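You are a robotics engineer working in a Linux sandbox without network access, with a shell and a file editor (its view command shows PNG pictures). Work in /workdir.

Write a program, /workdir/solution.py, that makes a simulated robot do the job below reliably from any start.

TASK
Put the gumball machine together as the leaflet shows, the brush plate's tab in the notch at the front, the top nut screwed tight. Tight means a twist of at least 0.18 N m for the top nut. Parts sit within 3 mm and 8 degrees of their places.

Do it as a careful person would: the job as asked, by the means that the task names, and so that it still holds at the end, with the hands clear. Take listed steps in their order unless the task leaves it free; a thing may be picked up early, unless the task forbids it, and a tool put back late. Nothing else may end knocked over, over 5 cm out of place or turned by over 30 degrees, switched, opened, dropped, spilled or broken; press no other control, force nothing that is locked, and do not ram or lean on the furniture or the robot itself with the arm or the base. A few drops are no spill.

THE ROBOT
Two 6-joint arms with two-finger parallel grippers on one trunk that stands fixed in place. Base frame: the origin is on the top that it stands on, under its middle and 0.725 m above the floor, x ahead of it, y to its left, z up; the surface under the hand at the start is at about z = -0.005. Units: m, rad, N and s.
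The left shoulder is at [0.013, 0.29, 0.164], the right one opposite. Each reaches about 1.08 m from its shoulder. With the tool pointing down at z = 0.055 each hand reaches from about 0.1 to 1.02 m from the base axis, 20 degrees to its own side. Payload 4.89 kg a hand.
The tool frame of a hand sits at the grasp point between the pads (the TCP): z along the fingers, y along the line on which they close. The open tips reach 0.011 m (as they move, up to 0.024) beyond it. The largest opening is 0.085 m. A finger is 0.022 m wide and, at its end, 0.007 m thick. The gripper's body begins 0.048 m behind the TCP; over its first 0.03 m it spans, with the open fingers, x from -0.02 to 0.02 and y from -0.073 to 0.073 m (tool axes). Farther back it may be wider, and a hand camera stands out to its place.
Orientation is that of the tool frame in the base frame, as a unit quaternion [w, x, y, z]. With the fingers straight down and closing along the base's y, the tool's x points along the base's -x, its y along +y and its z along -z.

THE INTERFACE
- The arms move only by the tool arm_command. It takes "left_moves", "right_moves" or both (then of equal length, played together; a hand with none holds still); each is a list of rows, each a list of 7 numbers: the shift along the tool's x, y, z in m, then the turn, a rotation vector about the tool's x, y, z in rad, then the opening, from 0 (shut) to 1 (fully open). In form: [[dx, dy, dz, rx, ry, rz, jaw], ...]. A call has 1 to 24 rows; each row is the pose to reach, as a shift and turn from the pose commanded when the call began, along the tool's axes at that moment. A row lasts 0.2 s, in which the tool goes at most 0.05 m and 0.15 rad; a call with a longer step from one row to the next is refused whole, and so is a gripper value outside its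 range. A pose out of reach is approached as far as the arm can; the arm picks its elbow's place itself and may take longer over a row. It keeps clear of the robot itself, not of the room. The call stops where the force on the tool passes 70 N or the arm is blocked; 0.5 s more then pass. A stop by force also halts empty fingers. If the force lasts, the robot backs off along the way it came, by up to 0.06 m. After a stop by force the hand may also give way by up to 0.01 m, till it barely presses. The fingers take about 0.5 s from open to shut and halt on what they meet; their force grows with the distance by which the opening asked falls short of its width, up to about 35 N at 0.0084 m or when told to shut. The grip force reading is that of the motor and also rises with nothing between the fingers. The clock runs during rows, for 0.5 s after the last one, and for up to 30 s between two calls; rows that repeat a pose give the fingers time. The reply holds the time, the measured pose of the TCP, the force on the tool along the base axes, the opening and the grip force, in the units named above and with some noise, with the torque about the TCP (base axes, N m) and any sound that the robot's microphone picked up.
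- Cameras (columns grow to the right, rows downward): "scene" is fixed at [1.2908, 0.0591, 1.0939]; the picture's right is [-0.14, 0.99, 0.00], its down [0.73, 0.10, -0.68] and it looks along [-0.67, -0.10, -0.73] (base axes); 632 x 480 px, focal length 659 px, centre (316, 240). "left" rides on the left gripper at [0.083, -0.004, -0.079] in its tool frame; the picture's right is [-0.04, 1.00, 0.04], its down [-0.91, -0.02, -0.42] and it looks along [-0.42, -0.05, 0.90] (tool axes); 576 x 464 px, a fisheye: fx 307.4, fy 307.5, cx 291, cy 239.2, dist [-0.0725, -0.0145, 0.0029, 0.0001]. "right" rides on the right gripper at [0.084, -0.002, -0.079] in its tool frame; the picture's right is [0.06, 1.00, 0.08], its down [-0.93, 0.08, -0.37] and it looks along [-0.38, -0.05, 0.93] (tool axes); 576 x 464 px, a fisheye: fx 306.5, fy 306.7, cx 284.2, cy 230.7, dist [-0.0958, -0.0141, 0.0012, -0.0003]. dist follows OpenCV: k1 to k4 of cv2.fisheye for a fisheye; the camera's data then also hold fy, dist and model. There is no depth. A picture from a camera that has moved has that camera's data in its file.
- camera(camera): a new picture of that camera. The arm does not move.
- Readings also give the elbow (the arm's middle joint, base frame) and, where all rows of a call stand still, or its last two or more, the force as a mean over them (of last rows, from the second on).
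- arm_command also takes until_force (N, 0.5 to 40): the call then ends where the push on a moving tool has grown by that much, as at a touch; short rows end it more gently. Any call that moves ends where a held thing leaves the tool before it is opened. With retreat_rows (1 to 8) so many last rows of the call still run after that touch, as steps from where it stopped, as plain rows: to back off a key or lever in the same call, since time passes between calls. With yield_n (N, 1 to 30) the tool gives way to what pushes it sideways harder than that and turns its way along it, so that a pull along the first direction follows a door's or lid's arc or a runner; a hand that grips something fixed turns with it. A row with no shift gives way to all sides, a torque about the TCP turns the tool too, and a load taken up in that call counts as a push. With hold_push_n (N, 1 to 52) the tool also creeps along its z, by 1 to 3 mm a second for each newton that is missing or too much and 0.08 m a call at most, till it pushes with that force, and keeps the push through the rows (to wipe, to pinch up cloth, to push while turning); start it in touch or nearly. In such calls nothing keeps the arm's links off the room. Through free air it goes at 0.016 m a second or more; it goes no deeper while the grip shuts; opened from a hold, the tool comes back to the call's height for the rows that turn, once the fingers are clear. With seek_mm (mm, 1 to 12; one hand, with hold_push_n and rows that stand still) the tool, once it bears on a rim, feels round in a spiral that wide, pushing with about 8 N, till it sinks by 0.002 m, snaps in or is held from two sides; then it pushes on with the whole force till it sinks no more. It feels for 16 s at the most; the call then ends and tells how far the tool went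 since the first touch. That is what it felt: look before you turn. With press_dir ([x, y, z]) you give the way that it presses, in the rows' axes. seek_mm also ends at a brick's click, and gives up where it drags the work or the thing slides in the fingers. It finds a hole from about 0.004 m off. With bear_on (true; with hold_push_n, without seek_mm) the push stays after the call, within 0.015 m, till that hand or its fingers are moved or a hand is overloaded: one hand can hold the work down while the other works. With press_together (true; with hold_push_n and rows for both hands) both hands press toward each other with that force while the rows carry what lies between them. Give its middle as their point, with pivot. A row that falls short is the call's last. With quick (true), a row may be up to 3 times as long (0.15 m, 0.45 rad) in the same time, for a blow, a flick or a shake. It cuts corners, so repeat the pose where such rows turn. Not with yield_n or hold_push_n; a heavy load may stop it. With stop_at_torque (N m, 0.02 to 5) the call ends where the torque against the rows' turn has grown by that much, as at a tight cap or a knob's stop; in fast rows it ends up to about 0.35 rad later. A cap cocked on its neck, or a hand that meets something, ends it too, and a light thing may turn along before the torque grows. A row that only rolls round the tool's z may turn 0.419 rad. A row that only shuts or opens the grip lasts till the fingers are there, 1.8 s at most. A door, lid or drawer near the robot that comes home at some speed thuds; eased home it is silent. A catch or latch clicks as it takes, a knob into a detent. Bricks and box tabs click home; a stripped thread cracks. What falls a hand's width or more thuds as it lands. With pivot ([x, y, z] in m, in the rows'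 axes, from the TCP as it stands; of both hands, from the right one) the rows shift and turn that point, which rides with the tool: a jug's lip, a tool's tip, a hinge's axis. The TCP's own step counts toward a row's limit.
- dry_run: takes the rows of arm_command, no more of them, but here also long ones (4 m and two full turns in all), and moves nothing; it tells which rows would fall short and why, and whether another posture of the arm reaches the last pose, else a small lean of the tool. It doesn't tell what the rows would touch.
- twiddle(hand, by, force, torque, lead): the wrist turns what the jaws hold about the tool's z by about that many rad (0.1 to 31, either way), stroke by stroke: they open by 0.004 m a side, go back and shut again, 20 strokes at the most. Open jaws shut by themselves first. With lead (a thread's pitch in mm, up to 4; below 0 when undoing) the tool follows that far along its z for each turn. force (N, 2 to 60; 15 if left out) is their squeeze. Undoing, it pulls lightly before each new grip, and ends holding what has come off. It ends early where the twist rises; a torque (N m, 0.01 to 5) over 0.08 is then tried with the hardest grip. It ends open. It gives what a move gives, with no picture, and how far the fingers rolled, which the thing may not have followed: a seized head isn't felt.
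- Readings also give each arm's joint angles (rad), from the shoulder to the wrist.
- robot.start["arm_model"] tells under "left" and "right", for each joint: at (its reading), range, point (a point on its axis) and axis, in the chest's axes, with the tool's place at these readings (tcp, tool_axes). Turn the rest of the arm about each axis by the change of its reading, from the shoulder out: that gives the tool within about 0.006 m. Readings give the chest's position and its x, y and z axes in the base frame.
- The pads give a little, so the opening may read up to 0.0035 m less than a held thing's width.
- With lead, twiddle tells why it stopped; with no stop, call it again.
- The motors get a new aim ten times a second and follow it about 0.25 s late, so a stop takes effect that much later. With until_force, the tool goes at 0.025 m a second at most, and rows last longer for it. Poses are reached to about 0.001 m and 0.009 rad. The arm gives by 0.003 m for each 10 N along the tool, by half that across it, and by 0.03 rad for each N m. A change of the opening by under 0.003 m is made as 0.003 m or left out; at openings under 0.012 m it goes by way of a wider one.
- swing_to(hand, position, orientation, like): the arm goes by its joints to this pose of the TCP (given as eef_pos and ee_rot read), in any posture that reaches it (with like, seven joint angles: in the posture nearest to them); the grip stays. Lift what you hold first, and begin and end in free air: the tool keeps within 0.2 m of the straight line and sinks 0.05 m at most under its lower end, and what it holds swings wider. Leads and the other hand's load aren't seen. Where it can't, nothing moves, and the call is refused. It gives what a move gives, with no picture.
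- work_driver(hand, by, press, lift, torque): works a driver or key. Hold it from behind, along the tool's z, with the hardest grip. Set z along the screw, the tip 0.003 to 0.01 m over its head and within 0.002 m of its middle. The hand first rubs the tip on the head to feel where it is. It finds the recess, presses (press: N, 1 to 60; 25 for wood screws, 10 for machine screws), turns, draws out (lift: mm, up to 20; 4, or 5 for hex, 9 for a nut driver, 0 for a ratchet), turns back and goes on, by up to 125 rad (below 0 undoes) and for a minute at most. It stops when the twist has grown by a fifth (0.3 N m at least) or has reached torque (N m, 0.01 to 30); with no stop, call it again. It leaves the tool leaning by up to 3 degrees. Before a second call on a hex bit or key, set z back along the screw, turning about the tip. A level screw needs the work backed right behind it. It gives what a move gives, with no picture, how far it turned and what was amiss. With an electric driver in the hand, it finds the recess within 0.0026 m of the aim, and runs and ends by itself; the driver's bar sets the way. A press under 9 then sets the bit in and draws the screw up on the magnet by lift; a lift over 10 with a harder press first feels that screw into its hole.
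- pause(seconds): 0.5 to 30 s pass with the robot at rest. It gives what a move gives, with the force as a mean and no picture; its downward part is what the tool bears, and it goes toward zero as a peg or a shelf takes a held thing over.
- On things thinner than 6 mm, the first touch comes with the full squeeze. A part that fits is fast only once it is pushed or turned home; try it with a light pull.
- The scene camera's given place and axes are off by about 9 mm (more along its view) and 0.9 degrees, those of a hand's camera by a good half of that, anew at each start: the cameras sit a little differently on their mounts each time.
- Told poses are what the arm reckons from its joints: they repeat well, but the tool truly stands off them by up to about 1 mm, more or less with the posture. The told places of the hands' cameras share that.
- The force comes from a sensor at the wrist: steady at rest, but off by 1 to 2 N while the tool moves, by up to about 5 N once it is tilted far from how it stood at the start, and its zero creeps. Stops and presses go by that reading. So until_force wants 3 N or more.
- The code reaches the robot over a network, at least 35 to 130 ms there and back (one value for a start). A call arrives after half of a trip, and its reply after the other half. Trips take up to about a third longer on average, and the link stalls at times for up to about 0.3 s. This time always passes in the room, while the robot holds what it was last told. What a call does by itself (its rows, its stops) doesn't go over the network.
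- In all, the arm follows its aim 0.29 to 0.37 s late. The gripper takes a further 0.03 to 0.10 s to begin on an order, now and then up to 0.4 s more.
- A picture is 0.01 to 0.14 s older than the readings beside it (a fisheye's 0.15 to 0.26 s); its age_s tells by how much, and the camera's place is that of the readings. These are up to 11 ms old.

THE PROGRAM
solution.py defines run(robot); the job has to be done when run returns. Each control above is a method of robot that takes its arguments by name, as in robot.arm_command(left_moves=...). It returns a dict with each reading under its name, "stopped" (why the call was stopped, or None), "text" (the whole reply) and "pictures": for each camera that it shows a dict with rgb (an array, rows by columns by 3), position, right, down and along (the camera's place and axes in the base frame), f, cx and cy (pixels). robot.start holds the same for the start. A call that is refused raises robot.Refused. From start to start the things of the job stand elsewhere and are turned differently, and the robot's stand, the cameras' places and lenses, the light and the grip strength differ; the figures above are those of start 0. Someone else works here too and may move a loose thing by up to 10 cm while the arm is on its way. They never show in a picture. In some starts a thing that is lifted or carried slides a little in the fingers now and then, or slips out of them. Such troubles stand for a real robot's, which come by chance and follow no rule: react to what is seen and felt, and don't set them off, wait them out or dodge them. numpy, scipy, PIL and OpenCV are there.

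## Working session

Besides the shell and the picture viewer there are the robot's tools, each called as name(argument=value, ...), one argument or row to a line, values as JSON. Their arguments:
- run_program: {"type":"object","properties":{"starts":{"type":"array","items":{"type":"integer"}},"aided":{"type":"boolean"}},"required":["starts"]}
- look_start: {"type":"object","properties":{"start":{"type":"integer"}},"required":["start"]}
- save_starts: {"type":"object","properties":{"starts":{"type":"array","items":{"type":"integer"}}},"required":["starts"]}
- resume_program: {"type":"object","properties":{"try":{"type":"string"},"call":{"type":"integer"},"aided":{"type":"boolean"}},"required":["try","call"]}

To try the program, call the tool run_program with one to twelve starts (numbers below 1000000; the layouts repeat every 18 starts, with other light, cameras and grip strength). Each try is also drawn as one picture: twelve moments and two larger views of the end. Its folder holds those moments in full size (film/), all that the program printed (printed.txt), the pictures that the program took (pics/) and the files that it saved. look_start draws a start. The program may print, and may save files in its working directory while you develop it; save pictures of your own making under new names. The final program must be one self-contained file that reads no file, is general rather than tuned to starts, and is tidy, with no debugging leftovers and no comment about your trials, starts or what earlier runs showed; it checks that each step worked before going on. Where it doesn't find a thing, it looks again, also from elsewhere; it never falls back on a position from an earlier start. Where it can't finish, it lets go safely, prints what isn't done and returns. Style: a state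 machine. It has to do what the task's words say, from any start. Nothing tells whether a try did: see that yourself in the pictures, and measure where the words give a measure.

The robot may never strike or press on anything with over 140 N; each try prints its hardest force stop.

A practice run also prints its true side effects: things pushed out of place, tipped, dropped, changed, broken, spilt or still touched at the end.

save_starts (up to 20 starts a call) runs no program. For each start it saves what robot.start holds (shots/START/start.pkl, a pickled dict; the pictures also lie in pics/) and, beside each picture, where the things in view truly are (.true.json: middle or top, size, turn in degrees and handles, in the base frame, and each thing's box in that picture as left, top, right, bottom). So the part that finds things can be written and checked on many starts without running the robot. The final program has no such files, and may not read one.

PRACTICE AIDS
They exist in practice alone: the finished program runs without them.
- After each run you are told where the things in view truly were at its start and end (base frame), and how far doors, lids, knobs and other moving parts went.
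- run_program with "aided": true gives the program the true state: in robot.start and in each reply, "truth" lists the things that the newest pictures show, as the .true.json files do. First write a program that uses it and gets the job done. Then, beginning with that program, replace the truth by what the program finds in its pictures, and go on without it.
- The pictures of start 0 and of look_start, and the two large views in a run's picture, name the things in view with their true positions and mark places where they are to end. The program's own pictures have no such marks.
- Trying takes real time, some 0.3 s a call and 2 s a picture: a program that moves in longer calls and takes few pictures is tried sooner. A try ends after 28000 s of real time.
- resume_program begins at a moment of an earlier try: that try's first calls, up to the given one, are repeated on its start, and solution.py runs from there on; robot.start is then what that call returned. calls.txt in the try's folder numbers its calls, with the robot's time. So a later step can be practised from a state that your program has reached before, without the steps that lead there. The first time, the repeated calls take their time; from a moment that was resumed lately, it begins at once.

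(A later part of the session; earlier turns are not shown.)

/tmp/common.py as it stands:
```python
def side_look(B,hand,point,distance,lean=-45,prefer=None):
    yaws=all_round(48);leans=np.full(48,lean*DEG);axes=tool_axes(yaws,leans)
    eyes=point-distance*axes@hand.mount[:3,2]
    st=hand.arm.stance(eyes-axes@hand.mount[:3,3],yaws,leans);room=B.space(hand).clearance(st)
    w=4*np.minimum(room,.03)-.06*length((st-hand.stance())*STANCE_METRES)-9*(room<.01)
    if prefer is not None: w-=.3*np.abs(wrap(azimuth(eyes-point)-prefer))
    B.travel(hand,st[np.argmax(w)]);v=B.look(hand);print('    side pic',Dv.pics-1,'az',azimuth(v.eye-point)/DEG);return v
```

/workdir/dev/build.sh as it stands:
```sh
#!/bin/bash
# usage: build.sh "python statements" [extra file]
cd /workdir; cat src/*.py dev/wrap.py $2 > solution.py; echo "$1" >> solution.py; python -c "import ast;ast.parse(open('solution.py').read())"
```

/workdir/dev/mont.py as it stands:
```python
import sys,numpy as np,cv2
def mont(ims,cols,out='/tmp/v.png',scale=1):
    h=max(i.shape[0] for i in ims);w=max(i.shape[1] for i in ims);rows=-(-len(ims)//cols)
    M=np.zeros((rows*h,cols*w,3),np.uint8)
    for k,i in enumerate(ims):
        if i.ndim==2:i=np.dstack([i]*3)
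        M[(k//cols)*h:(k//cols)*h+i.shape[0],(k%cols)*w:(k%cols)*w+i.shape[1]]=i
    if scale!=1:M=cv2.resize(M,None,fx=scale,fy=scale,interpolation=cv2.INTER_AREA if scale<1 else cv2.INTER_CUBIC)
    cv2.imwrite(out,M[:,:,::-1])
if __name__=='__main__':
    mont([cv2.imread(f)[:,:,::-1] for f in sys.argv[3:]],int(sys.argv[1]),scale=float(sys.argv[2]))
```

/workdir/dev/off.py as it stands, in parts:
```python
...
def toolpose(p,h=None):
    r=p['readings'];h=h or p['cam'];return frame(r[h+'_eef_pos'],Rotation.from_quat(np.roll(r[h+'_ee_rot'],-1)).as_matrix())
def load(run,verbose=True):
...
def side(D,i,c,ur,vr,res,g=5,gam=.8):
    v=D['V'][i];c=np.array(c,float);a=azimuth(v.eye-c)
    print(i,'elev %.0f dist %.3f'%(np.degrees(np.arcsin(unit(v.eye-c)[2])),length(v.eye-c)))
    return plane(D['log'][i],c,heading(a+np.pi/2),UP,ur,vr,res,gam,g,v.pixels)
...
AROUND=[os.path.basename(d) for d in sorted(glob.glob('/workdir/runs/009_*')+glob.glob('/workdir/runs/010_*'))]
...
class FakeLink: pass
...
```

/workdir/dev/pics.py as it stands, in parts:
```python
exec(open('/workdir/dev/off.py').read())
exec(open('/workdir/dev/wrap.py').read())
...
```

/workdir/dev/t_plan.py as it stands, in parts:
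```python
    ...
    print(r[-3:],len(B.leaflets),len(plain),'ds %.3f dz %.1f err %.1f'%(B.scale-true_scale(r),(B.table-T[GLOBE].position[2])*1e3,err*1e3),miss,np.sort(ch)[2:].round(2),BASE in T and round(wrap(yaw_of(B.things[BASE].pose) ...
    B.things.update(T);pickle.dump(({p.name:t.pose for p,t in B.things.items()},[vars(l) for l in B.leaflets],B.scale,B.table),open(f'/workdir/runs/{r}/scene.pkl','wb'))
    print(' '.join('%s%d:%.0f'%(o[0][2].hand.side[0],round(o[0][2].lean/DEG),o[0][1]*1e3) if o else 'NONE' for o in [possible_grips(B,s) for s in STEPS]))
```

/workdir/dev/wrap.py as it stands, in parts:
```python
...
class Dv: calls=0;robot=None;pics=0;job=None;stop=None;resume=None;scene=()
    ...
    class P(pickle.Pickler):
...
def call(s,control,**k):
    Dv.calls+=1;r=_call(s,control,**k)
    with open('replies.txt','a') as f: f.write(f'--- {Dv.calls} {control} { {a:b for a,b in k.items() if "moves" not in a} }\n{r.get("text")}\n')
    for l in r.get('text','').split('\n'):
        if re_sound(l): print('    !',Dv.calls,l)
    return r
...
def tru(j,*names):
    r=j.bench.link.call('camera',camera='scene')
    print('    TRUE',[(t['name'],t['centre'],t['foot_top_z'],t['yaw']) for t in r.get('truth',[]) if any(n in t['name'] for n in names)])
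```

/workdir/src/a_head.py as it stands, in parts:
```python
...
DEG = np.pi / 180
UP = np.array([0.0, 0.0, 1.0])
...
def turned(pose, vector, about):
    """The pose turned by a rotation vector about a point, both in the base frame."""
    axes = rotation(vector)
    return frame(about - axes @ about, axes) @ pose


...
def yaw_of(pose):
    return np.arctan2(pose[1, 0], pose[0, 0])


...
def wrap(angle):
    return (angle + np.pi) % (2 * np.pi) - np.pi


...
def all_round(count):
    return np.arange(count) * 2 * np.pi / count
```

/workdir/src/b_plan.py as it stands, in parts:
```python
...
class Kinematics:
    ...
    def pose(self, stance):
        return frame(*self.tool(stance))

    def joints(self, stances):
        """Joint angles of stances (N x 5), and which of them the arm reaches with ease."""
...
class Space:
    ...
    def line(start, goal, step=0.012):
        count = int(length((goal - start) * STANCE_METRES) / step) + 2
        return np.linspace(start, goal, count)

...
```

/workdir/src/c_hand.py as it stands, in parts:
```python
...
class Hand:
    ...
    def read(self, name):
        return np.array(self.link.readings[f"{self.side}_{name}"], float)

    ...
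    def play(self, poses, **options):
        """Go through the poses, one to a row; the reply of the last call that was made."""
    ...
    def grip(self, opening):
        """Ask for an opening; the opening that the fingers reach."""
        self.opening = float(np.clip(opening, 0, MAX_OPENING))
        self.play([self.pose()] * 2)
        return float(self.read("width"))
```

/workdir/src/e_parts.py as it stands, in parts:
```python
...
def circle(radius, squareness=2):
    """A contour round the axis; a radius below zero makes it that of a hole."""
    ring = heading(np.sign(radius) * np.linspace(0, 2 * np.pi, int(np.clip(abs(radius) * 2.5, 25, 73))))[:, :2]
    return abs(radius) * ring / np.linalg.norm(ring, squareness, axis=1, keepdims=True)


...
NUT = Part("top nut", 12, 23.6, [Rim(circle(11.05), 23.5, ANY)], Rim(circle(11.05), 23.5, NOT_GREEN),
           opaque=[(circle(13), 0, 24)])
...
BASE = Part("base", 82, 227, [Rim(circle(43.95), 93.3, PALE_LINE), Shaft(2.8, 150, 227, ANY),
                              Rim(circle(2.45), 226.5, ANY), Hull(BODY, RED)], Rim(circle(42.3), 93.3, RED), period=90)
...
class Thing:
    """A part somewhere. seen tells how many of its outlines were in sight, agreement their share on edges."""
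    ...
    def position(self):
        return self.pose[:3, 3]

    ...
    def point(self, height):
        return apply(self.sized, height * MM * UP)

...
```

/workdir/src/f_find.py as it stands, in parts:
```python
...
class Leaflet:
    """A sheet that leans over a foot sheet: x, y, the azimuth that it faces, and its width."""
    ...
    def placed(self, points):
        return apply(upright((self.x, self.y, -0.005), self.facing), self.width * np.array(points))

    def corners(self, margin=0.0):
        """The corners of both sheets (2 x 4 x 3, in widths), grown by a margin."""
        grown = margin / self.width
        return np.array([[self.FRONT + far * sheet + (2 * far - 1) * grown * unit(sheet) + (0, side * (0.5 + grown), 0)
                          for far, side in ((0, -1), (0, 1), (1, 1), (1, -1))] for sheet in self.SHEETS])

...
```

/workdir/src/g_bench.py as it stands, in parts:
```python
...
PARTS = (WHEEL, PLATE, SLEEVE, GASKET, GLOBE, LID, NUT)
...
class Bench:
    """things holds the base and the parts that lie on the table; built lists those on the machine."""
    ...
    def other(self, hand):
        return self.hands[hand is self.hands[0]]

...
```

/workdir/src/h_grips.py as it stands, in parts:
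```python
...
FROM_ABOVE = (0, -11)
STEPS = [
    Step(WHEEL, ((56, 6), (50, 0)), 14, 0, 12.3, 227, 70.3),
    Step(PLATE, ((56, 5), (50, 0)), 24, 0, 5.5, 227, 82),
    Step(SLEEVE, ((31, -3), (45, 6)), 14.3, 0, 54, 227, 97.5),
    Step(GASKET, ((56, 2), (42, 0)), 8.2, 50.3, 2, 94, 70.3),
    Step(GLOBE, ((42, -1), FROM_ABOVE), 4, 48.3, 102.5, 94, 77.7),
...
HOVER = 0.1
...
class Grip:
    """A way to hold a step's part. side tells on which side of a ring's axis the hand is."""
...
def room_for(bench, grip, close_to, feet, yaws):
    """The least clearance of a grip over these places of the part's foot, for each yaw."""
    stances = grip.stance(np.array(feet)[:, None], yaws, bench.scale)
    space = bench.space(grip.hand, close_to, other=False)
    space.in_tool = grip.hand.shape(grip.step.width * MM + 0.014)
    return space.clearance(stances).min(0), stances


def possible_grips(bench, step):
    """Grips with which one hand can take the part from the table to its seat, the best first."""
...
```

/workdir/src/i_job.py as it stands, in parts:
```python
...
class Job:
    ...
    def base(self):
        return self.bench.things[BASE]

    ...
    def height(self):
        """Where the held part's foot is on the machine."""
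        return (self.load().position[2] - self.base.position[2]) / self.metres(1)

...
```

resume_program(
  try="024_start1",
  call=196,
  aided=true,
)

```text
start 1: the program ran to its end; ended at 587 s after 26 calls; force stops 0; side effects: the hand isn't clear of gum lid; picture: runs/026_start1/film.png
truly, at the start (base frame, m): candy wheel middle [0.226, -0.279, 0.009], turned 146.0 degrees; brush plate middle [0.273, -0.051, 0.004], turned 157.0 degrees; rod sleeve middle [0.496, -0.221, 0.037], turned 144.0 degrees; gasket middle [0.762, -0.349, -0.001], turned 98.0 degrees; globe middle [0.175, 0.133, 0.056], turned 65.0 degrees; gumball machine lid middle [0.462, -0.427, 0.011], turned 150.0 degrees; top nut middle [0.147, -0.052, 0.007], turned 162.0 degrees; leaflet middle [0.338, -0.6, 0.118], turned 130.0 degrees; gumball machine base middle [0.345, -0.166, 0.116], turned 121.0 degrees
truly, at the end (base frame, m): candy wheel middle [0.226, -0.279, 0.009], turned 146.0 degrees; brush plate middle [0.273, -0.051, 0.004], turned 157.0 degrees; rod sleeve middle [0.496, -0.221, 0.037], turned 144.0 degrees; gasket middle [0.34, -0.169, 0.074], turned 105.0 degrees; globe middle [0.34, -0.169, 0.139], turned 19.0 degrees; gumball machine lid middle [0.34, -0.168, 0.21], turned -166.0 degrees; top nut middle [0.339, -0.169, 0.239], turned -57.0 degrees; gumball machine base middle [0.345, -0.166, 0.116], turned 121.0 degrees
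    side pic 64 az -179.36919352260747
['time: 364.7'] 223.9 [ 0.3393 -0.1696  0.2601] [-3.3  1.8  3.3] [ 0.    0.12 -0.01] 0.0256 -0.119
    TRUE [('top nut', [0.339, -0.169, 0.244], [0.232, 0.257], 169.0)]
['time: 368.6'] 223.7 [ 0.3391 -0.1692  0.2599] [-4.6  5.1  2.2] [-0.02  0.01  0.04] 0.0256 -2.136
    TRUE [('top nut', [0.34, -0.17, 0.244], [0.232, 0.257], 55.0)]
pull False 223.62369969061615 [-2.2  4.1 -2.6]
    TRUE [('top nut', [0.339, -0.169, 0.244], [0.232, 0.257], 54.0)]
['time: 433.6', 'fingers rolled: 16.232', 'strokes: 6'] 221.2 [ 0.3396 -0.169   0.2572] [-0.2  0.   0. ] [-0.01 -0.04  0.  ] 0.0384 -2.646
    TRUE [('gumball machine lid', [0.34, -0.169, 0.21], [0.193, 0.227], -166.0), ('top nut', [0.339, -0.169, 0.241], [0.229, 0.254], -155.0), ('gumball machine base', [0.345, -0.166, 0.116], [-0.005, 0.237], 121.0)]
{'stopped': None, 'time': 433.6, 'fingers rolled': 16.232, 'strokes': 6, 'pictures': {}}
['time: 496.6', 'fingers rolled: 15.708', 'strokes: 6'] 218.0 [ 0.3393 -0.169   0.2538] [0.  0.5 0.7] [-0.07 -0.02  0.  ] 0.0379 -2.63
    TRUE [('gumball machine lid', [0.34, -0.168, 0.21], [0.193, 0.227], -166.0), ('top nut', [0.339, -0.169, 0.239], [0.226, 0.251], 26.0), ('gumball machine base', [0.345, -0.166, 0.116], [-0.005, 0.237], 121.0)]
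{'stopped': None, 'time': 496.6, 'fingers rolled': 15.708, 'strokes': 6, 'pictures': {}}
['time: 542.8', 'fingers rolled: 3.84', 'strokes: 5', 'stopped: the twist at the wrist rose to the torque asked for'] 217.6 [ 0.3396 -0.1689  0.2533] [0.  0.4 0. ] [-0.06  0.    0.01] 0.0379 1.672
    TRUE [('gumball machine lid', [0.34, -0.168, 0.21], [0.193, 0.226], -166.0), ('top nut', [0.339, -0.169, 0.239], [0.226, 0.251], -54.0), ('gumball machine base', [0.345, -0.166, 0.116], [-0.005, 0.237], 121.0)]
{'stopped': 'the twist at the wrist rose to the torque asked for', 'time': 542.8, 'fingers rolled': 3.84, 'strokes': 5, 'pictures': {}}
['time: 586.4', 'fingers rolled: 6.283', 'strokes: 5', 'stopped: the twist at the wrist rose to the torque asked for'] 217.7 [ 0.3394 -0.1688  0.2534] [-0.2  0.4  0.2] [-0.05 -0.06  0.  ] 0.0379 2.51
    TRUE [('gumball machine lid', [0.34, -0.168, 0.21], [0.193, 0.226], -166.0), ('top nut', [0.339, -0.169, 0.239], [0.226, 0.251], -57.0), ('gumball machine base', [0.345, -0.166, 0.116], [-0.005, 0.237], 121.0)]
{'stopped': 'the twist at the wrist rose to the torque asked for', 'time': 586.4, 'fingers rolled': 6.283, 'strokes': 5, 'pictures': {}}
```

```bash
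cd /workdir && cat runs/026*/printed.txt | head -12
```

```text
    side pic 64 az -179.36919352260747
['time: 364.7'] 223.9 [ 0.3393 -0.1696  0.2601] [-3.3  1.8  3.3] [ 0.    0.12 -0.01] 0.0256 -0.119
    TRUE [('top nut', [0.339, -0.169, 0.244], [0.232, 0.257], 169.0)]
['time: 368.6'] 223.7 [ 0.3391 -0.1692  0.2599] [-4.6  5.1  2.2] [-0.02  0.01  0.04] 0.0256 -2.136
    TRUE [('top nut', [0.34, -0.17, 0.244], [0.232, 0.257], 55.0)]
pull False 223.62369969061615 [-2.2  4.1 -2.6]
    TRUE [('top nut', [0.339, -0.169, 0.244], [0.232, 0.257], 54.0)]
['time: 433.6', 'fingers rolled: 16.232', 'strokes: 6'] 221.2 [ 0.3396 -0.169   0.2572] [-0.2  0.   0. ] [-0.01 -0.04  0.  ] 0.0384 -2.646
    TRUE [('gumball machine lid', [0.34, -0.169, 0.21], [0.193, 0.227], -166.0), ('top nut', [0.339, -0.169, 0.241], [0.229, 0.254], -155.0), ('gumball machine base', [0.345, -0.166, 0.116], [-0.005, 0.237], 121.0)]
{'stopped': None, 'time': 433.6, 'fingers rolled': 16.232, 'strokes': 6, 'pictures': {}}
['time: 496.6', 'fingers rolled: 15.708', 'strokes: 6'] 218.0 [ 0.3393 -0.169   0.2538] [0.  0.5 0.7] [-0.07 -0.02  0.  ] 0.0379 -2.63
    TRUE [('gumball machine lid', [0.34, -0.168, 0.21], [0.193, 0.227], -166.0), ('top nut', [0.339, -0.169, 0.239], [0.226, 0.251], 26.0), ('gumball machine base', [0.345, -0.166, 0.116], [-0.005, 0.237], 121.0)]
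```

```bash
cd /workdir && tail -28 runs/026*/calls.txt | tr '\n' ';'; cat > /tmp/probe.py <<'E'
def probe(j):
    h=j.hand;B=j.bench;o=B.other(h)
    h.opening=.038
    r=B.link.call('pause',seconds=1);print(r['text'])
    h.grip(0);p=h.pose()
    for a in np.arange(0,.8,.04):
        r=h.play([turned(p,-a*UP,p[:3,3])]*4)
        m=h.read('moment');f=h.read('force');w=h.read('width');y=wrap(yaw_of(p)-yaw_of(h.pose()))/DEG
        r=B.link.call('camera',camera='scene')
        print(round(y,1),m,f,w,[t['yaw'] for t in r['truth'] if t['name'] in('top nut','gumball machine base')])
E
dev/build.sh "Dv.resume=('024',196)" "/tmp/common.py /tmp/probe.py"
```

```text
195 357.7 s camera;196 357.8 s camera;197 362.1 s arm_command;198 362.3 s camera;199 364.7 s arm_command;200 364.8 s camera;201 368.6 s arm_command;202 368.8 s camera;203 368.9 s camera;204 370.1 s arm_command;205 370.2 s camera;206 370.4 s camera;207 433.6 s twiddle;208 433.8 s camera;209 433.9 s camera;210 434.0 s camera;211 496.6 s twiddle;212 496.7 s camera;213 496.9 s camera;214 497.0 s camera;215 542.8 s twiddle;216 542.9 s camera;217 543.0 s camera;218 543.1 s camera;219 586.4 s twiddle;220 586.6 s camera;221 586.7 s camera;222 586.8 s camera;
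```

resume_program(
  try="026_start1",
  call=215,
  aided=true,
)

```text
start 1: the program ran to its end; ended at 581 s after 42 calls; force stops 0; side effects: gum knob is still touched; picture: runs/027_start1/film.png
truly, at the start (base frame, m): candy wheel middle [0.226, -0.279, 0.009], turned 146.0 degrees; brush plate middle [0.273, -0.051, 0.004], turned 157.0 degrees; rod sleeve middle [0.496, -0.221, 0.037], turned 144.0 degrees; gasket middle [0.762, -0.349, -0.001], turned 98.0 degrees; globe middle [0.175, 0.133, 0.056], turned 65.0 degrees; gumball machine lid middle [0.462, -0.427, 0.011], turned 150.0 degrees; top nut middle [0.147, -0.052, 0.007], turned 162.0 degrees; leaflet middle [0.338, -0.6, 0.118], turned 130.0 degrees; gumball machine base middle [0.345, -0.166, 0.116], turned 121.0 degrees
truly, at the end (base frame, m): candy wheel middle [0.226, -0.279, 0.009], turned 146.0 degrees; brush plate middle [0.273, -0.051, 0.004], turned 157.0 degrees; rod sleeve middle [0.496, -0.221, 0.037], turned 144.0 degrees; gasket middle [0.34, -0.169, 0.074], turned 105.0 degrees; globe middle [0.339, -0.169, 0.139], turned 18.0 degrees; gumball machine lid middle [0.339, -0.168, 0.21], turned -167.0 degrees; top nut middle [0.338, -0.169, 0.239], turned -58.0 degrees; gumball machine base middle [0.344, -0.166, 0.116], turned 120.0 degrees
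time: 544.4
left_eef_pos: [0.3395, -0.1689, 0.2535]
left_ee_rot: [-0.004, -0.369, 0.929, -0.005]
left_force: [-0.2, 0.3, -0.1]
left_mean force: [-0.05, 0.32, -0.11]
left_moment: [-0.04, -0.03, 0.01]
left_width: 0.0379
left_grasp_force: 0.0
left_joint angles: [0.916, 0.36, 0.0, 1.384, 1.749, 1.56, 1.672]
left_elbow: [0.1448, 0.2969, 0.5619]
right_eef_pos: [0.2175, -0.1768, 0.3076]
right_ee_rot: [0.462, -0.001, 0.887, -0.001]
right_force: [-0.8, -0.3, 3.9]
right_mean force: [-0.66, -0.24, 3.69]
right_moment: [-0.01, 0.41, 0.13]
right_width: 0.0379
right_grasp_force: 0.0
right_joint angles: [1.162, -0.651, 0.0, 2.492, 2.356, 2.423, 0.923]
right_elbow: [-0.049, -0.654, 0.5021]
chest position: [-0.0001, -0.0001, 0.1639]
chest axes: [[1.0, 0.0, 0.0], [0.0, 1.0, 0.0], [0.0, 0.0, 1.0]]
0.0 [-0.07 -0.05  0.  ] [0.3 0.  0. ] 0.0256 [-54.0, 121.0]
2.0 [0.01 0.06 0.24] [0.  0.7 1.3] 0.0256 [-54.0, 121.0]
4.5 [-0.04  0.03  0.21] [ 0.3  0.4 -0.1] 0.0256 [-54.0, 121.0]
6.7 [ 0.   -0.02  0.18] [0.1 0.1 0.3] 0.0256 [-54.0, 121.0]
9.2 [0.01 0.01 0.2 ] [0.1 0.  0.2] 0.0256 [-55.0, 121.0]
11.8 [ 0.   -0.03  0.15] [-0.1  0.2  0.5] 0.0256 [-55.0, 121.0]
13.4 [0.08 0.01 0.2 ] [ 3.  -2.2  0. ] 0.0256 [-55.0, 121.0]
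16.3 [-0.05 -0.08  0.17] [-0.4 -0.3 -0.1] 0.0256 [-55.0, 121.0]
18.1 [-0.08 -0.04  0.21] [-0.4  0.4  0.2] 0.0256 [-55.0, 121.0]
20.6 [-0.04 -0.03  0.2 ] [0.6 0.3 0.6] 0.0256 [-56.0, 121.0]
22.8 [ 0.05 -0.03  0.17] [ 2.7 -1.4  0.2] 0.0256 [-56.0, 121.0]
25.3 [-0.03 -0.02  0.16] [ 1.1 -3.8  0.3] 0.0256 [-56.0, 121.0]
27.6 [ 0.   -0.01  0.16] [ 3.1 -2.3  0.1] 0.0256 [-56.0, 121.0]
30.0 [ 0.   -0.02  0.15] [ 1.3 -3.6 -0.2] 0.0256 [-56.0, 121.0]
32.1 [-0.22 -0.08  0.1 ] [ 3.2 -1.3  0.2] 0.0256 [-57.0, 121.0]
34.3 [-0.01 -0.07  0.17] [ 2.8 -2.5  0.6] 0.0256 [-57.0, 121.0]
36.7 [-0.1   0.03  0.17] [ 0.8 -4.5 -0.2] 0.0256 [-57.0, 121.0]
39.1 [-0.05 -0.05  0.21] [ 1.  -4.   0.3] 0.0256 [-57.0, 121.0]
41.3 [-0.02 -0.01  0.17] [ 2.  -5.1 -2.2] 0.0256 [-58.0, 121.0]
43.6 [ 0.09 -0.02  0.18] [ 0.5 -4.9 -1.9] 0.0256 [-58.0, 120.0]
```

```bash
cd /workdir && cat > /tmp/probe.py <<'E'
def probe(j):
    h=j.hand;B=j.bench;o=B.other(h)
    h.opening=.038
    p=h.pose();h.play([turned(p,x*UP,p[:3,3]) for x in np.linspace(0,5.2,24)[1:]])
    print(h.joints());h.grip(0);print(h.read('grasp_force'))
    for T,sg in [(t,1) for t in (.05,.08,.12,.16,.2,.24,.28,.32,.4,.5,.6)]+[(t,-1) for t in (.3,.15,.2,.25,.3,.4)]:
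        p=h.pose();m0=h.read('moment')[2]
        r=h.play([turned(p,-sg*x*UP,p[:3,3]) for x in np.linspace(0,.8,21)[1:]],stop_at_torque=max(T-sg*m0,.03))
        m=h.read('moment');f=h.read('force');w=h.read('width');y=wrap(yaw_of(p)-yaw_of(h.pose()))/DEG;st=bool(r['stopped'])
        r=B.link.call('camera',camera='scene')
        print(T,st,round(y,1),m,f,w,[t['yaw'] for t in r['truth'] if t['name'] in('top nut','gumball machine base','gumball machine lid')])
E
dev/build.sh "Dv.resume=('024',196)" "/tmp/common.py /tmp/probe.py"
```

```text
(no output)
```

resume_program(
  try="026_start1",
  call=211,
  aided=true,
)

```text
start 1: the program ran to its end; ended at 586 s after 36 calls; force stops 0; side effects: gum knob is still touched; picture: runs/028_start1/film.png
truly, at the start (base frame, m): candy wheel middle [0.226, -0.279, 0.009], turned 146.0 degrees; brush plate middle [0.273, -0.051, 0.004], turned 157.0 degrees; rod sleeve middle [0.496, -0.221, 0.037], turned 144.0 degrees; gasket middle [0.762, -0.349, -0.001], turned 98.0 degrees; globe middle [0.175, 0.133, 0.056], turned 65.0 degrees; gumball machine lid middle [0.462, -0.427, 0.011], turned 150.0 degrees; top nut middle [0.147, -0.052, 0.007], turned 162.0 degrees; leaflet middle [0.338, -0.6, 0.118], turned 130.0 degrees; gumball machine base middle [0.345, -0.166, 0.116], turned 121.0 degrees
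truly, at the end (base frame, m): candy wheel middle [0.226, -0.279, 0.009], turned 146.0 degrees; brush plate middle [0.273, -0.051, 0.004], turned 157.0 degrees; rod sleeve middle [0.496, -0.221, 0.037], turned 144.0 degrees; gasket middle [0.337, -0.172, 0.075], turned 111.0 degrees; globe middle [0.338, -0.172, 0.14], turned 24.0 degrees; gumball machine lid middle [0.338, -0.17, 0.211], turned -161.0 degrees; top nut middle [0.338, -0.171, 0.24], turned 179.0 degrees; gumball machine base middle [0.342, -0.168, 0.117], turned 127.0 degrees
[0.92  0.365 1.372 1.735 1.566 2.566]
22.8
0.05 True 4.4 [ 0.01 -0.08 -0.04] [ 0.  -0.1  0.4] 0.0256 [-166.0, 22.0, 121.0]
0.08 False 45.4 [-0.05 -0.02  0.08] [0.1 0.4 0.4] 0.0256 [-166.0, -24.0, 121.0]
0.12 True 8.8 [-0.07 -0.13 -0.09] [-0.4  0.2  0.1] 0.0256 [-166.0, -33.0, 121.0]
0.16 True 23.7 [-0.02 -0.04 -0.21] [ 0.6  0.  -0.3] 0.0256 [-166.0, -51.0, 121.0]
0.2 False 45.2 [-0.06 -0.09  0.21] [ 2.1 -4.2  0.2] 0.0256 [-166.0, -55.0, 121.0]
0.24 True 0.6 [-0.13 -0.02 -0.17] [-0.4  0.8  0.2] 0.0256 [-166.0, -55.0, 121.0]
0.28 False 44.9 [-0.01  0.08  0.2 ] [ 0.   0.8 -0.3] 0.0256 [-166.0, -56.0, 121.0]
0.32 False 46.0 [-0.06 -0.01  0.27] [-4.3  1.2  0.5] 0.0256 [-166.0, -57.0, 121.0]
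0.4 False 45.7 [0.05 0.02 0.18] [0.1 1.1 0.5] 0.0256 [-166.0, -57.0, 121.0]
0.5 False 45.9 [-0.09  0.    0.26] [-0.1  0.2 -0.2] 0.0256 [-166.0, -58.0, 121.0]
0.6 False 12.2 [-0.01  0.11  0.11] [3.3 5.5 0.9] 0.0256 [-166.0, -58.0, 121.0]
0.3 False -45.2 [ 0.17 -0.11 -0.2 ] [3.  5.7 1.1] 0.0256 [-165.0, -50.0, 122.0]
0.15 False -46.2 [ 0.17 -0.02 -0.04] [0.6 8.6 2. ] 0.0256 [-164.0, -4.0, 123.0]
0.2 False -45.6 [ 0.02  0.03 -0.04] [-3.6  5.5  2.7] 0.0256 [-164.0, 42.0, 124.0]
0.25 False -46.3 [ 0.    0.04 -0.02] [-6.9  3.5  3.2] 0.0256 [-163.0, 88.0, 124.0]
0.3 False -45.7 [-0.02  0.16  0.03] [-7.9  0.9  2.7] 0.0256 [-161.0, 134.0, 126.0]
0.4 False -45.5 [ 0.06  0.02 -0.01] [-4.9 -4.8  2.7] 0.0256 [-161.0, 179.0, 127.0]
```

```bash
cd /workdir && for r in runs/01[1-9]* runs/02*; do echo $r; [ -f $r/replies.txt ] && grep -E "_width|grasp_force" $r/replies.txt | paste - - | awk '$4>3{printf "%s %.3f %d\n",$1,$2,$4}' | sort | uniq -c | awk '$1>=1{printf "%s%s:%s(%d) ",substr($2,1,1),$3,$4,$1}'; echo; done; grep -A40 twiddle runs/026*/replies.txt | head -30
```

```text
runs/011_start0
r0.015:34(13) r0.015:35(4) 
runs/012_start0
l0.013:34(2) l0.013:35(1) r0.015:35(1) r0.024:33(1) r0.024:34(10) r0.024:35(7) 
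runs/013_start0
l0.013:34(3) l0.013:35(4) 
runs/014_start0
l0.013:34(8) l0.013:35(3) r0.000:28(1) r0.004:31(2) r0.004:32(4) r0.008:34(12) r0.008:35(5) 
runs/015_start0
r0.000:27(2) r0.000:28(12) 
runs/016_start0
r0.004:31(4) r0.004:32(10) 
runs/016_start1
r0.004:20(14) 
runs/016_start2
r0.005:32(11) r0.005:33(3) 
runs/017_start1
r0.000:18(15) r0.000:19(4) r0.008:22(7) r0.008:23(10) 
runs/018_start1
l0.000:18(4) l0.000:19(2) l0.026:22(10) l0.026:23(1) r0.005:19(1) r0.005:20(12) r0.005:21(1) r0.008:22(5) r0.008:23(4) r0.009:22(3) r0.009:23(1) r0.026:22(13) r0.026:23(1) 
runs/019_start2

runs/020_start1
l0.026:22(8) l0.026:23(7) r0.000:16(19) r0.004:19(33) r0.004:20(18) r0.008:22(10) r0.008:23(3) r0.024:22(43) r0.024:23(21) r0.026:22(17) r0.026:23(11) 
runs/021_start1
r0.000:12(2) r0.000:16(2) r0.008:22(1) r0.008:23(1) 
runs/022_start1
r0.000:15(2) r0.000:16(20) r0.000:17(3) r0.008:22(2) 
runs/023_start1
r0.000:15(2) r0.000:16(37) r0.000:17(3) r0.008:22(2) 
runs/024_start1
l0.026:22(7) l0.026:23(4) r0.000:12(2) r0.000:13(1) r0.000:16(17) r0.000:17(4) r0.004:19(4) r0.004:20(9) r0.008:22(1) r0.026:22(8) r0.026:23(5) 
runs/025_start1
l0.026:22(5) l0.026:23(1) 
runs/026_start1
l0.026:22(3) l0.026:23(1) 
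runs/027_start1
l0.026:22(12) l0.026:23(9) 
runs/028_start1
l0.026:22(14) l0.026:23(4) 
--- 207 twiddle {'hand': 'left', 'by': 20, 'torque': 0.28, 'lead': 1.0}
time: 433.6
left_eef_pos: [0.3396, -0.169, 0.2572]
left_ee_rot: [0.009, 0.978, -0.208, -0.002]
left_force: [-0.2, 0.0, 0.0]
left_mean force: [-0.19, 0.05, 0.14]
left_moment: [-0.01, -0.04, 0.0]
left_width: 0.0384
left_grasp_force: 0.1
left_joint angles: [0.915, 0.356, 0.0, 1.379, 1.744, 1.555, -2.646]
left_elbow: [0.1449, 0.2981, 0.562]
right_eef_pos: [0.2175, -0.1767, 0.3078]
right_ee_rot: [0.462, -0.001, 0.887, -0.001]
right_force: [-0.5, 0.0, 3.9]
right_mean force: [-0.61, 0.01, 3.69]
right_moment: [-0.02, 0.43, 0.07]
right_width: 0.0379
right_grasp_force: 0.1
right_joint angles: [1.162, -0.651, 0.0, 2.492, 2.356, 2.423, 0.923]
right_elbow: [-0.049, -0.654, 0.502]
chest position: [-0.0001, -0.0001, 0.1639]
chest axes: [[1.0, 0.0, 0.0], [0.0, 1.0, 0.0], [0.0, 0.0, 1.0]]
fingers rolled: 16.232
strokes: 6
--- 208 camera {'camera': 'scene'}
taken
--- 209 camera {'camera': 'right'}
taken
--- 210 camera {'camera': 'left'}
taken
```

```bash
cd /workdir && cat > /tmp/probe.py <<'E'
def probe(j):
    h=j.hand;B=j.bench;o=B.other(h)
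    def say(r): print([l for l in r['text'].split('\n') if not l.startswith(('left','right','chest'))],round(j.height(),1),h.pose()[:3,3],h.read('force'),h.read('moment'),h.read('width'),h.joints()[-1])
    for T in (.3,.4,.6,1.0):
        r=B.link.call('twiddle',hand=h.side,by=7,torque=T,lead=0.3,force=60);say(r);tru(j,'top nut','base')
E
dev/build.sh "Dv.resume=('024',196)" "/tmp/common.py /tmp/probe.py"
```

```text
(no output)
```

resume_program(
  try="026_start1",
  call=211,
  aided=true,
)

```text
start 1: the program ran to its end; ended at 645 s after 8 calls; force stops 0; side effects: the hand isn't clear of gum lid; picture: runs/029_start1/film.png
truly, at the start (base frame, m): candy wheel middle [0.226, -0.279, 0.009], turned 146.0 degrees; brush plate middle [0.273, -0.051, 0.004], turned 157.0 degrees; rod sleeve middle [0.496, -0.221, 0.037], turned 144.0 degrees; gasket middle [0.762, -0.349, -0.001], turned 98.0 degrees; globe middle [0.175, 0.133, 0.056], turned 65.0 degrees; gumball machine lid middle [0.462, -0.427, 0.011], turned 150.0 degrees; top nut middle [0.147, -0.052, 0.007], turned 162.0 degrees; leaflet middle [0.338, -0.6, 0.118], turned 130.0 degrees; gumball machine base middle [0.345, -0.166, 0.116], turned 121.0 degrees
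truly, at the end (base frame, m): candy wheel middle [0.226, -0.279, 0.009], turned 146.0 degrees; brush plate middle [0.273, -0.051, 0.004], turned 157.0 degrees; rod sleeve middle [0.496, -0.221, 0.037], turned 144.0 degrees; gasket middle [0.34, -0.169, 0.074], turned 105.0 degrees; globe middle [0.34, -0.169, 0.139], turned 19.0 degrees; gumball machine lid middle [0.34, -0.168, 0.21], turned -166.0 degrees; top nut middle [0.339, -0.169, 0.239], turned -62.0 degrees; gumball machine base middle [0.345, -0.166, 0.116], turned 121.0 degrees
['time: 540.2', 'fingers rolled: 6.999', 'strokes: 4'] 217.7 [ 0.3396 -0.1692  0.2535] [0.  0.2 0.5] [-0.04 -0.01  0.  ] 0.0379 -0.195
    TRUE [('top nut', [0.339, -0.169, 0.239], [0.226, 0.251], -57.0), ('gumball machine base', [0.345, -0.166, 0.116], [-0.005, 0.237], 121.0)]
['time: 577.6', 'fingers rolled: 6.999', 'strokes: 4'] 217.4 [ 0.3398 -0.1687  0.2532] [0.2 0.  0.9] [-0.01  0.01  0.  ] 0.0384 -0.902
    TRUE [('top nut', [0.339, -0.169, 0.239], [0.226, 0.251], -59.0), ('gumball machine base', [0.345, -0.166, 0.116], [-0.005, 0.237], 121.0)]
['time: 613.1', 'fingers rolled: 6.999', 'strokes: 4'] 217.3 [ 0.3404 -0.1696  0.2531] [-0.4  0.2  0.1] [-0.03 -0.08 -0.01] 0.0379 -1.606
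    TRUE [('top nut', [0.339, -0.169, 0.239], [0.226, 0.251], -61.0), ('gumball machine base', [0.345, -0.166, 0.116], [-0.005, 0.237], 121.0)]
['time: 645.2', 'fingers rolled: 6.999', 'strokes: 3'] 217.0 [ 0.3401 -0.1692  0.2527] [0.1 0.1 0. ] [-0.02 -0.01  0.  ] 0.0379 -2.318
    TRUE [('top nut', [0.339, -0.169, 0.239], [0.226, 0.251], -62.0), ('gumball machine base', [0.345, -0.166, 0.116], [-0.005, 0.237], 121.0)]
```

```bash
cd /workdir && cat > dev/t_none.py <<'E'
exec(open('/workdir/dev/off.py').read())
def scene(r):
    D=pickle.load(open(f'/workdir/runs/{r}/log.pkl','rb'));R=FakeLink();R.start=D['start'];B=Bench(R);B.link.readings=D['log'][-1]['readings']
    P,L,B.scale,B.table=pickle.load(open(f'/workdir/runs/{r}/scene.pkl','rb'))
    B.things={p:Thing(p,P[p.name],B.scale) for p in (BASE,*PARTS) if p.name in P};B.leaflets=[Leaflet(**l) for l in L];return B
def topmap(B,title):
    im=np.full((300,330,3),255,np.uint8);P=lambda p:(int(200-p[1]*-220*-1*-1*-1+0) if False else int(110-p[1]*240),int(250-p[0]*240))
    for l in B.leaflets:
        for c in l.placed(l.corners()): cv2.polylines(im,[np.array([P(x) for x in c])],True,(150,150,150))
    for y in(.42,-.42,0): cv2.circle(im,P((.06*(y!=0),y)),18,(0,0,0))
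    for p,t in B.things.items():
        cv2.circle(im,P(t.position),int(p.radius*.24*B.scale),(255,0,0));cv2.putText(im,p.name.split()[-1][:2],P(t.position),0,.4,(0,0,255))
        if p.period: cv2.line(im,P(t.position),P(t.position+.06*t.pose[:3,0]),(0,160,0))
    cv2.putText(im,title,(3,14),0,.5,(0,0,0));cv2.rectangle(im,(0,0),(329,299),(0,0,0));return im
if __name__=='__main__' and sys.argv[0].endswith('t_none.py'):
  ims=[]
  for r in AROUND[:18]:
    B=scene(r);base=B.things[BASE];L=int(r.split('start')[1])%18;print('layout',L,'base',base.position[:2],round(yaw_of(base.pose)/DEG));ims.append(topmap(B,str(L)))
    for s in STEPS:
        if not possible_grips(B,s):
            t=B.things[s.part];print('  ',s.part.name,t.position[:2],round(yaw_of(t.pose)/DEG))
            for h in B.hands:
              for hold in (s.holds[-1],FROM_ABOVE)[:1+(s.part is not NUT)]:
                g=Grip(h,s,hold,1 if s.aside else 0)
                a=room_for(B,g,s.part,[t.position,t.position+HOVER*UP],all_round(48))[0];b=room_for(B,g,BASE,[base.point(s.seat),base.point(275)],all_round(48))[0]
                f=lambda a:''.join('#' if x>.004 else '_' if x==-1 else ':' if x>-.008 else '.' for x in a)
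                print('     ',h.side[0],'%2d'%hold[0],f(a),f(b))
        B.things.pop(s.part);B.built.append(s.part)
  mont(ims,5)
E
rm -f /tmp/v.png; python dev/t_none.py
```

```text
layout 0 base [ 0.3246 -0.1434] 95
   top nut [ 0.21  -0.124] 15
      l  0 ...............___.............................. ################___#############################
      r  0 .............................__................. ###########################__###################
layout 1 base [ 0.3392 -0.1695] 31
layout 2 base [ 0.379  -0.1937] 73
layout 3 base [ 0.364  -0.1942] 72
layout 4 base [ 0.6256 -0.246 ] -49
   candy wheel [ 0.716 -0.394] -156
      l 50 _____________....___..__________________________ ________##########__########____________________
      l  0 ________________________________________________ ________________________________________________
      r 50 ......................___::..................... .___:###################__:#################::::
      r  0 ######################__######################## ........................__......................
   gasket [ 0.699 -0.649] 64
      l 42 ________________________________________________ ______###########___######______________________
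      l  0 ________________________________________________ ________________________________________________
      r 42 ........::::::.....__........................... #######################__#######################
      r  0 ...................__........................... :::::::::::::::::::::::___::::::::::::::::::::::
   top nut [ 0.689 -0.059] -2
      l  0 ####################__########################## ________________________________________________
      r  0 ..........................__.................... ########################__######################
layout 5 base [ 0.3913 -0.164 ] 74
layout 6 base [ 0.6169 -0.1784] 13
   candy wheel [ 0.766 -0.24 ] 78
      l 50 __________::......___.......____________________ ______############___##########_________________
      l  0 ________________________________________________ ..................___...........................
      r 50 _________...............__..................____ ._____:################::__#################:::.
      r  0 ########################__###################### .........................__.....................
layout 7 base [0.2679 0.0915] 12
layout 8 base [0.264  0.4736] 158
   top nut [0.342 0.241] -22
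      l  0 ######################___####################### :::::::::::::::::::::::::::::::__:::::::::::::::
      r  0 ###############################__############### ________________________________________________
layout 9 base [ 0.4036 -0.2193] 50
layout 10 base [ 0.6192 -0.1579] -58
   candy wheel [ 0.824 -0.325] 142
      l 50 ________________..______________________________ _______###########___##########_________________
      l  0 ________________________________________________ ________________________________________________
      r 50 __________.............__................_______ _________####:###########__###############:::.__
      r  0 .......................__....................... .........................__.....................
   brush plate [ 0.6973 -0.0158] 94
      l 50 _____:..........::#:___.............____________ _______###########___##########_________________
      l  0 :#######::#######:::__:::#########:::####::::::: ________________________________________________
      r 50 ____________....::###:....___................___ _________################__################::.__
      r  0 ..........................___................... .........................__.....................
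layout 11 base [ 0.5911 -0.2499] -1
   candy wheel [ 0.785 -0.389] -8
      l 50 ________________________________________________ _______##########___#########___________________
      l  0 ________________________________________________ ________________________________________________
      r 50 _______...............___.................______ ....::################::__::.:###########:::....
      r  0 ......................___....................... ........................__......................
   brush plate [ 0.7044 -0.1458] 50
      l 50 _______###:........___..........________________ _______##########___#########___________________
      l  0 ######:######::::..__::##############::::..::::# ________________________________________________
      r 50 ________.........::......__...................__ ...::#################::__::::###########::::...
      r  0 .........................__..................... ........................__......................
   top nut [ 0.619 -0.14 ] -12
      l  0 ...................__........................... ________________________________________________
      r  0 .........................___.................... ########################__######################
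layout 12 base [0.2803 0.3042] -169
   top nut [0.319 0.195] 119
      l  0 .....................__......................... ########################__######################
      r  0 ...............................__............... ################################__##############
layout 13 base [ 0.6467 -0.0771] -8
layout 14 base [ 0.3157 -0.2135] 40
layout 15 base [0.3133 0.413 ] 155
   brush plate [0.1914 0.3058] -104
      l 50 .........______________________####:.......:.... ##############:....______________###############
      l  0 ________________________________________________ ...........................___..................
      r 50 ....______________..........:...___........:.... ________________________...:####__##########____
      r  0 ###############::::::############__####::::::### ________________________________________________
   top nut [0.424 0.236] 46
      l  0 ......................___....................... ###########################___##################
      r  0 ##############################__################ ________________________________________________
layout 16 base [0.2725 0.0687] -66
layout 17 base [ 0.6119 -0.2779] 50
   brush plate [ 0.7197 -0.4664] -68
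      l 50 ________________________________________________ ________#########___########____________________
      l  0 ________________________________________________ ________________________________________________
      r 50 ..................:::___........................ ::#####################___::::################::
      r  0 #####################___######################## .......................___......................
```

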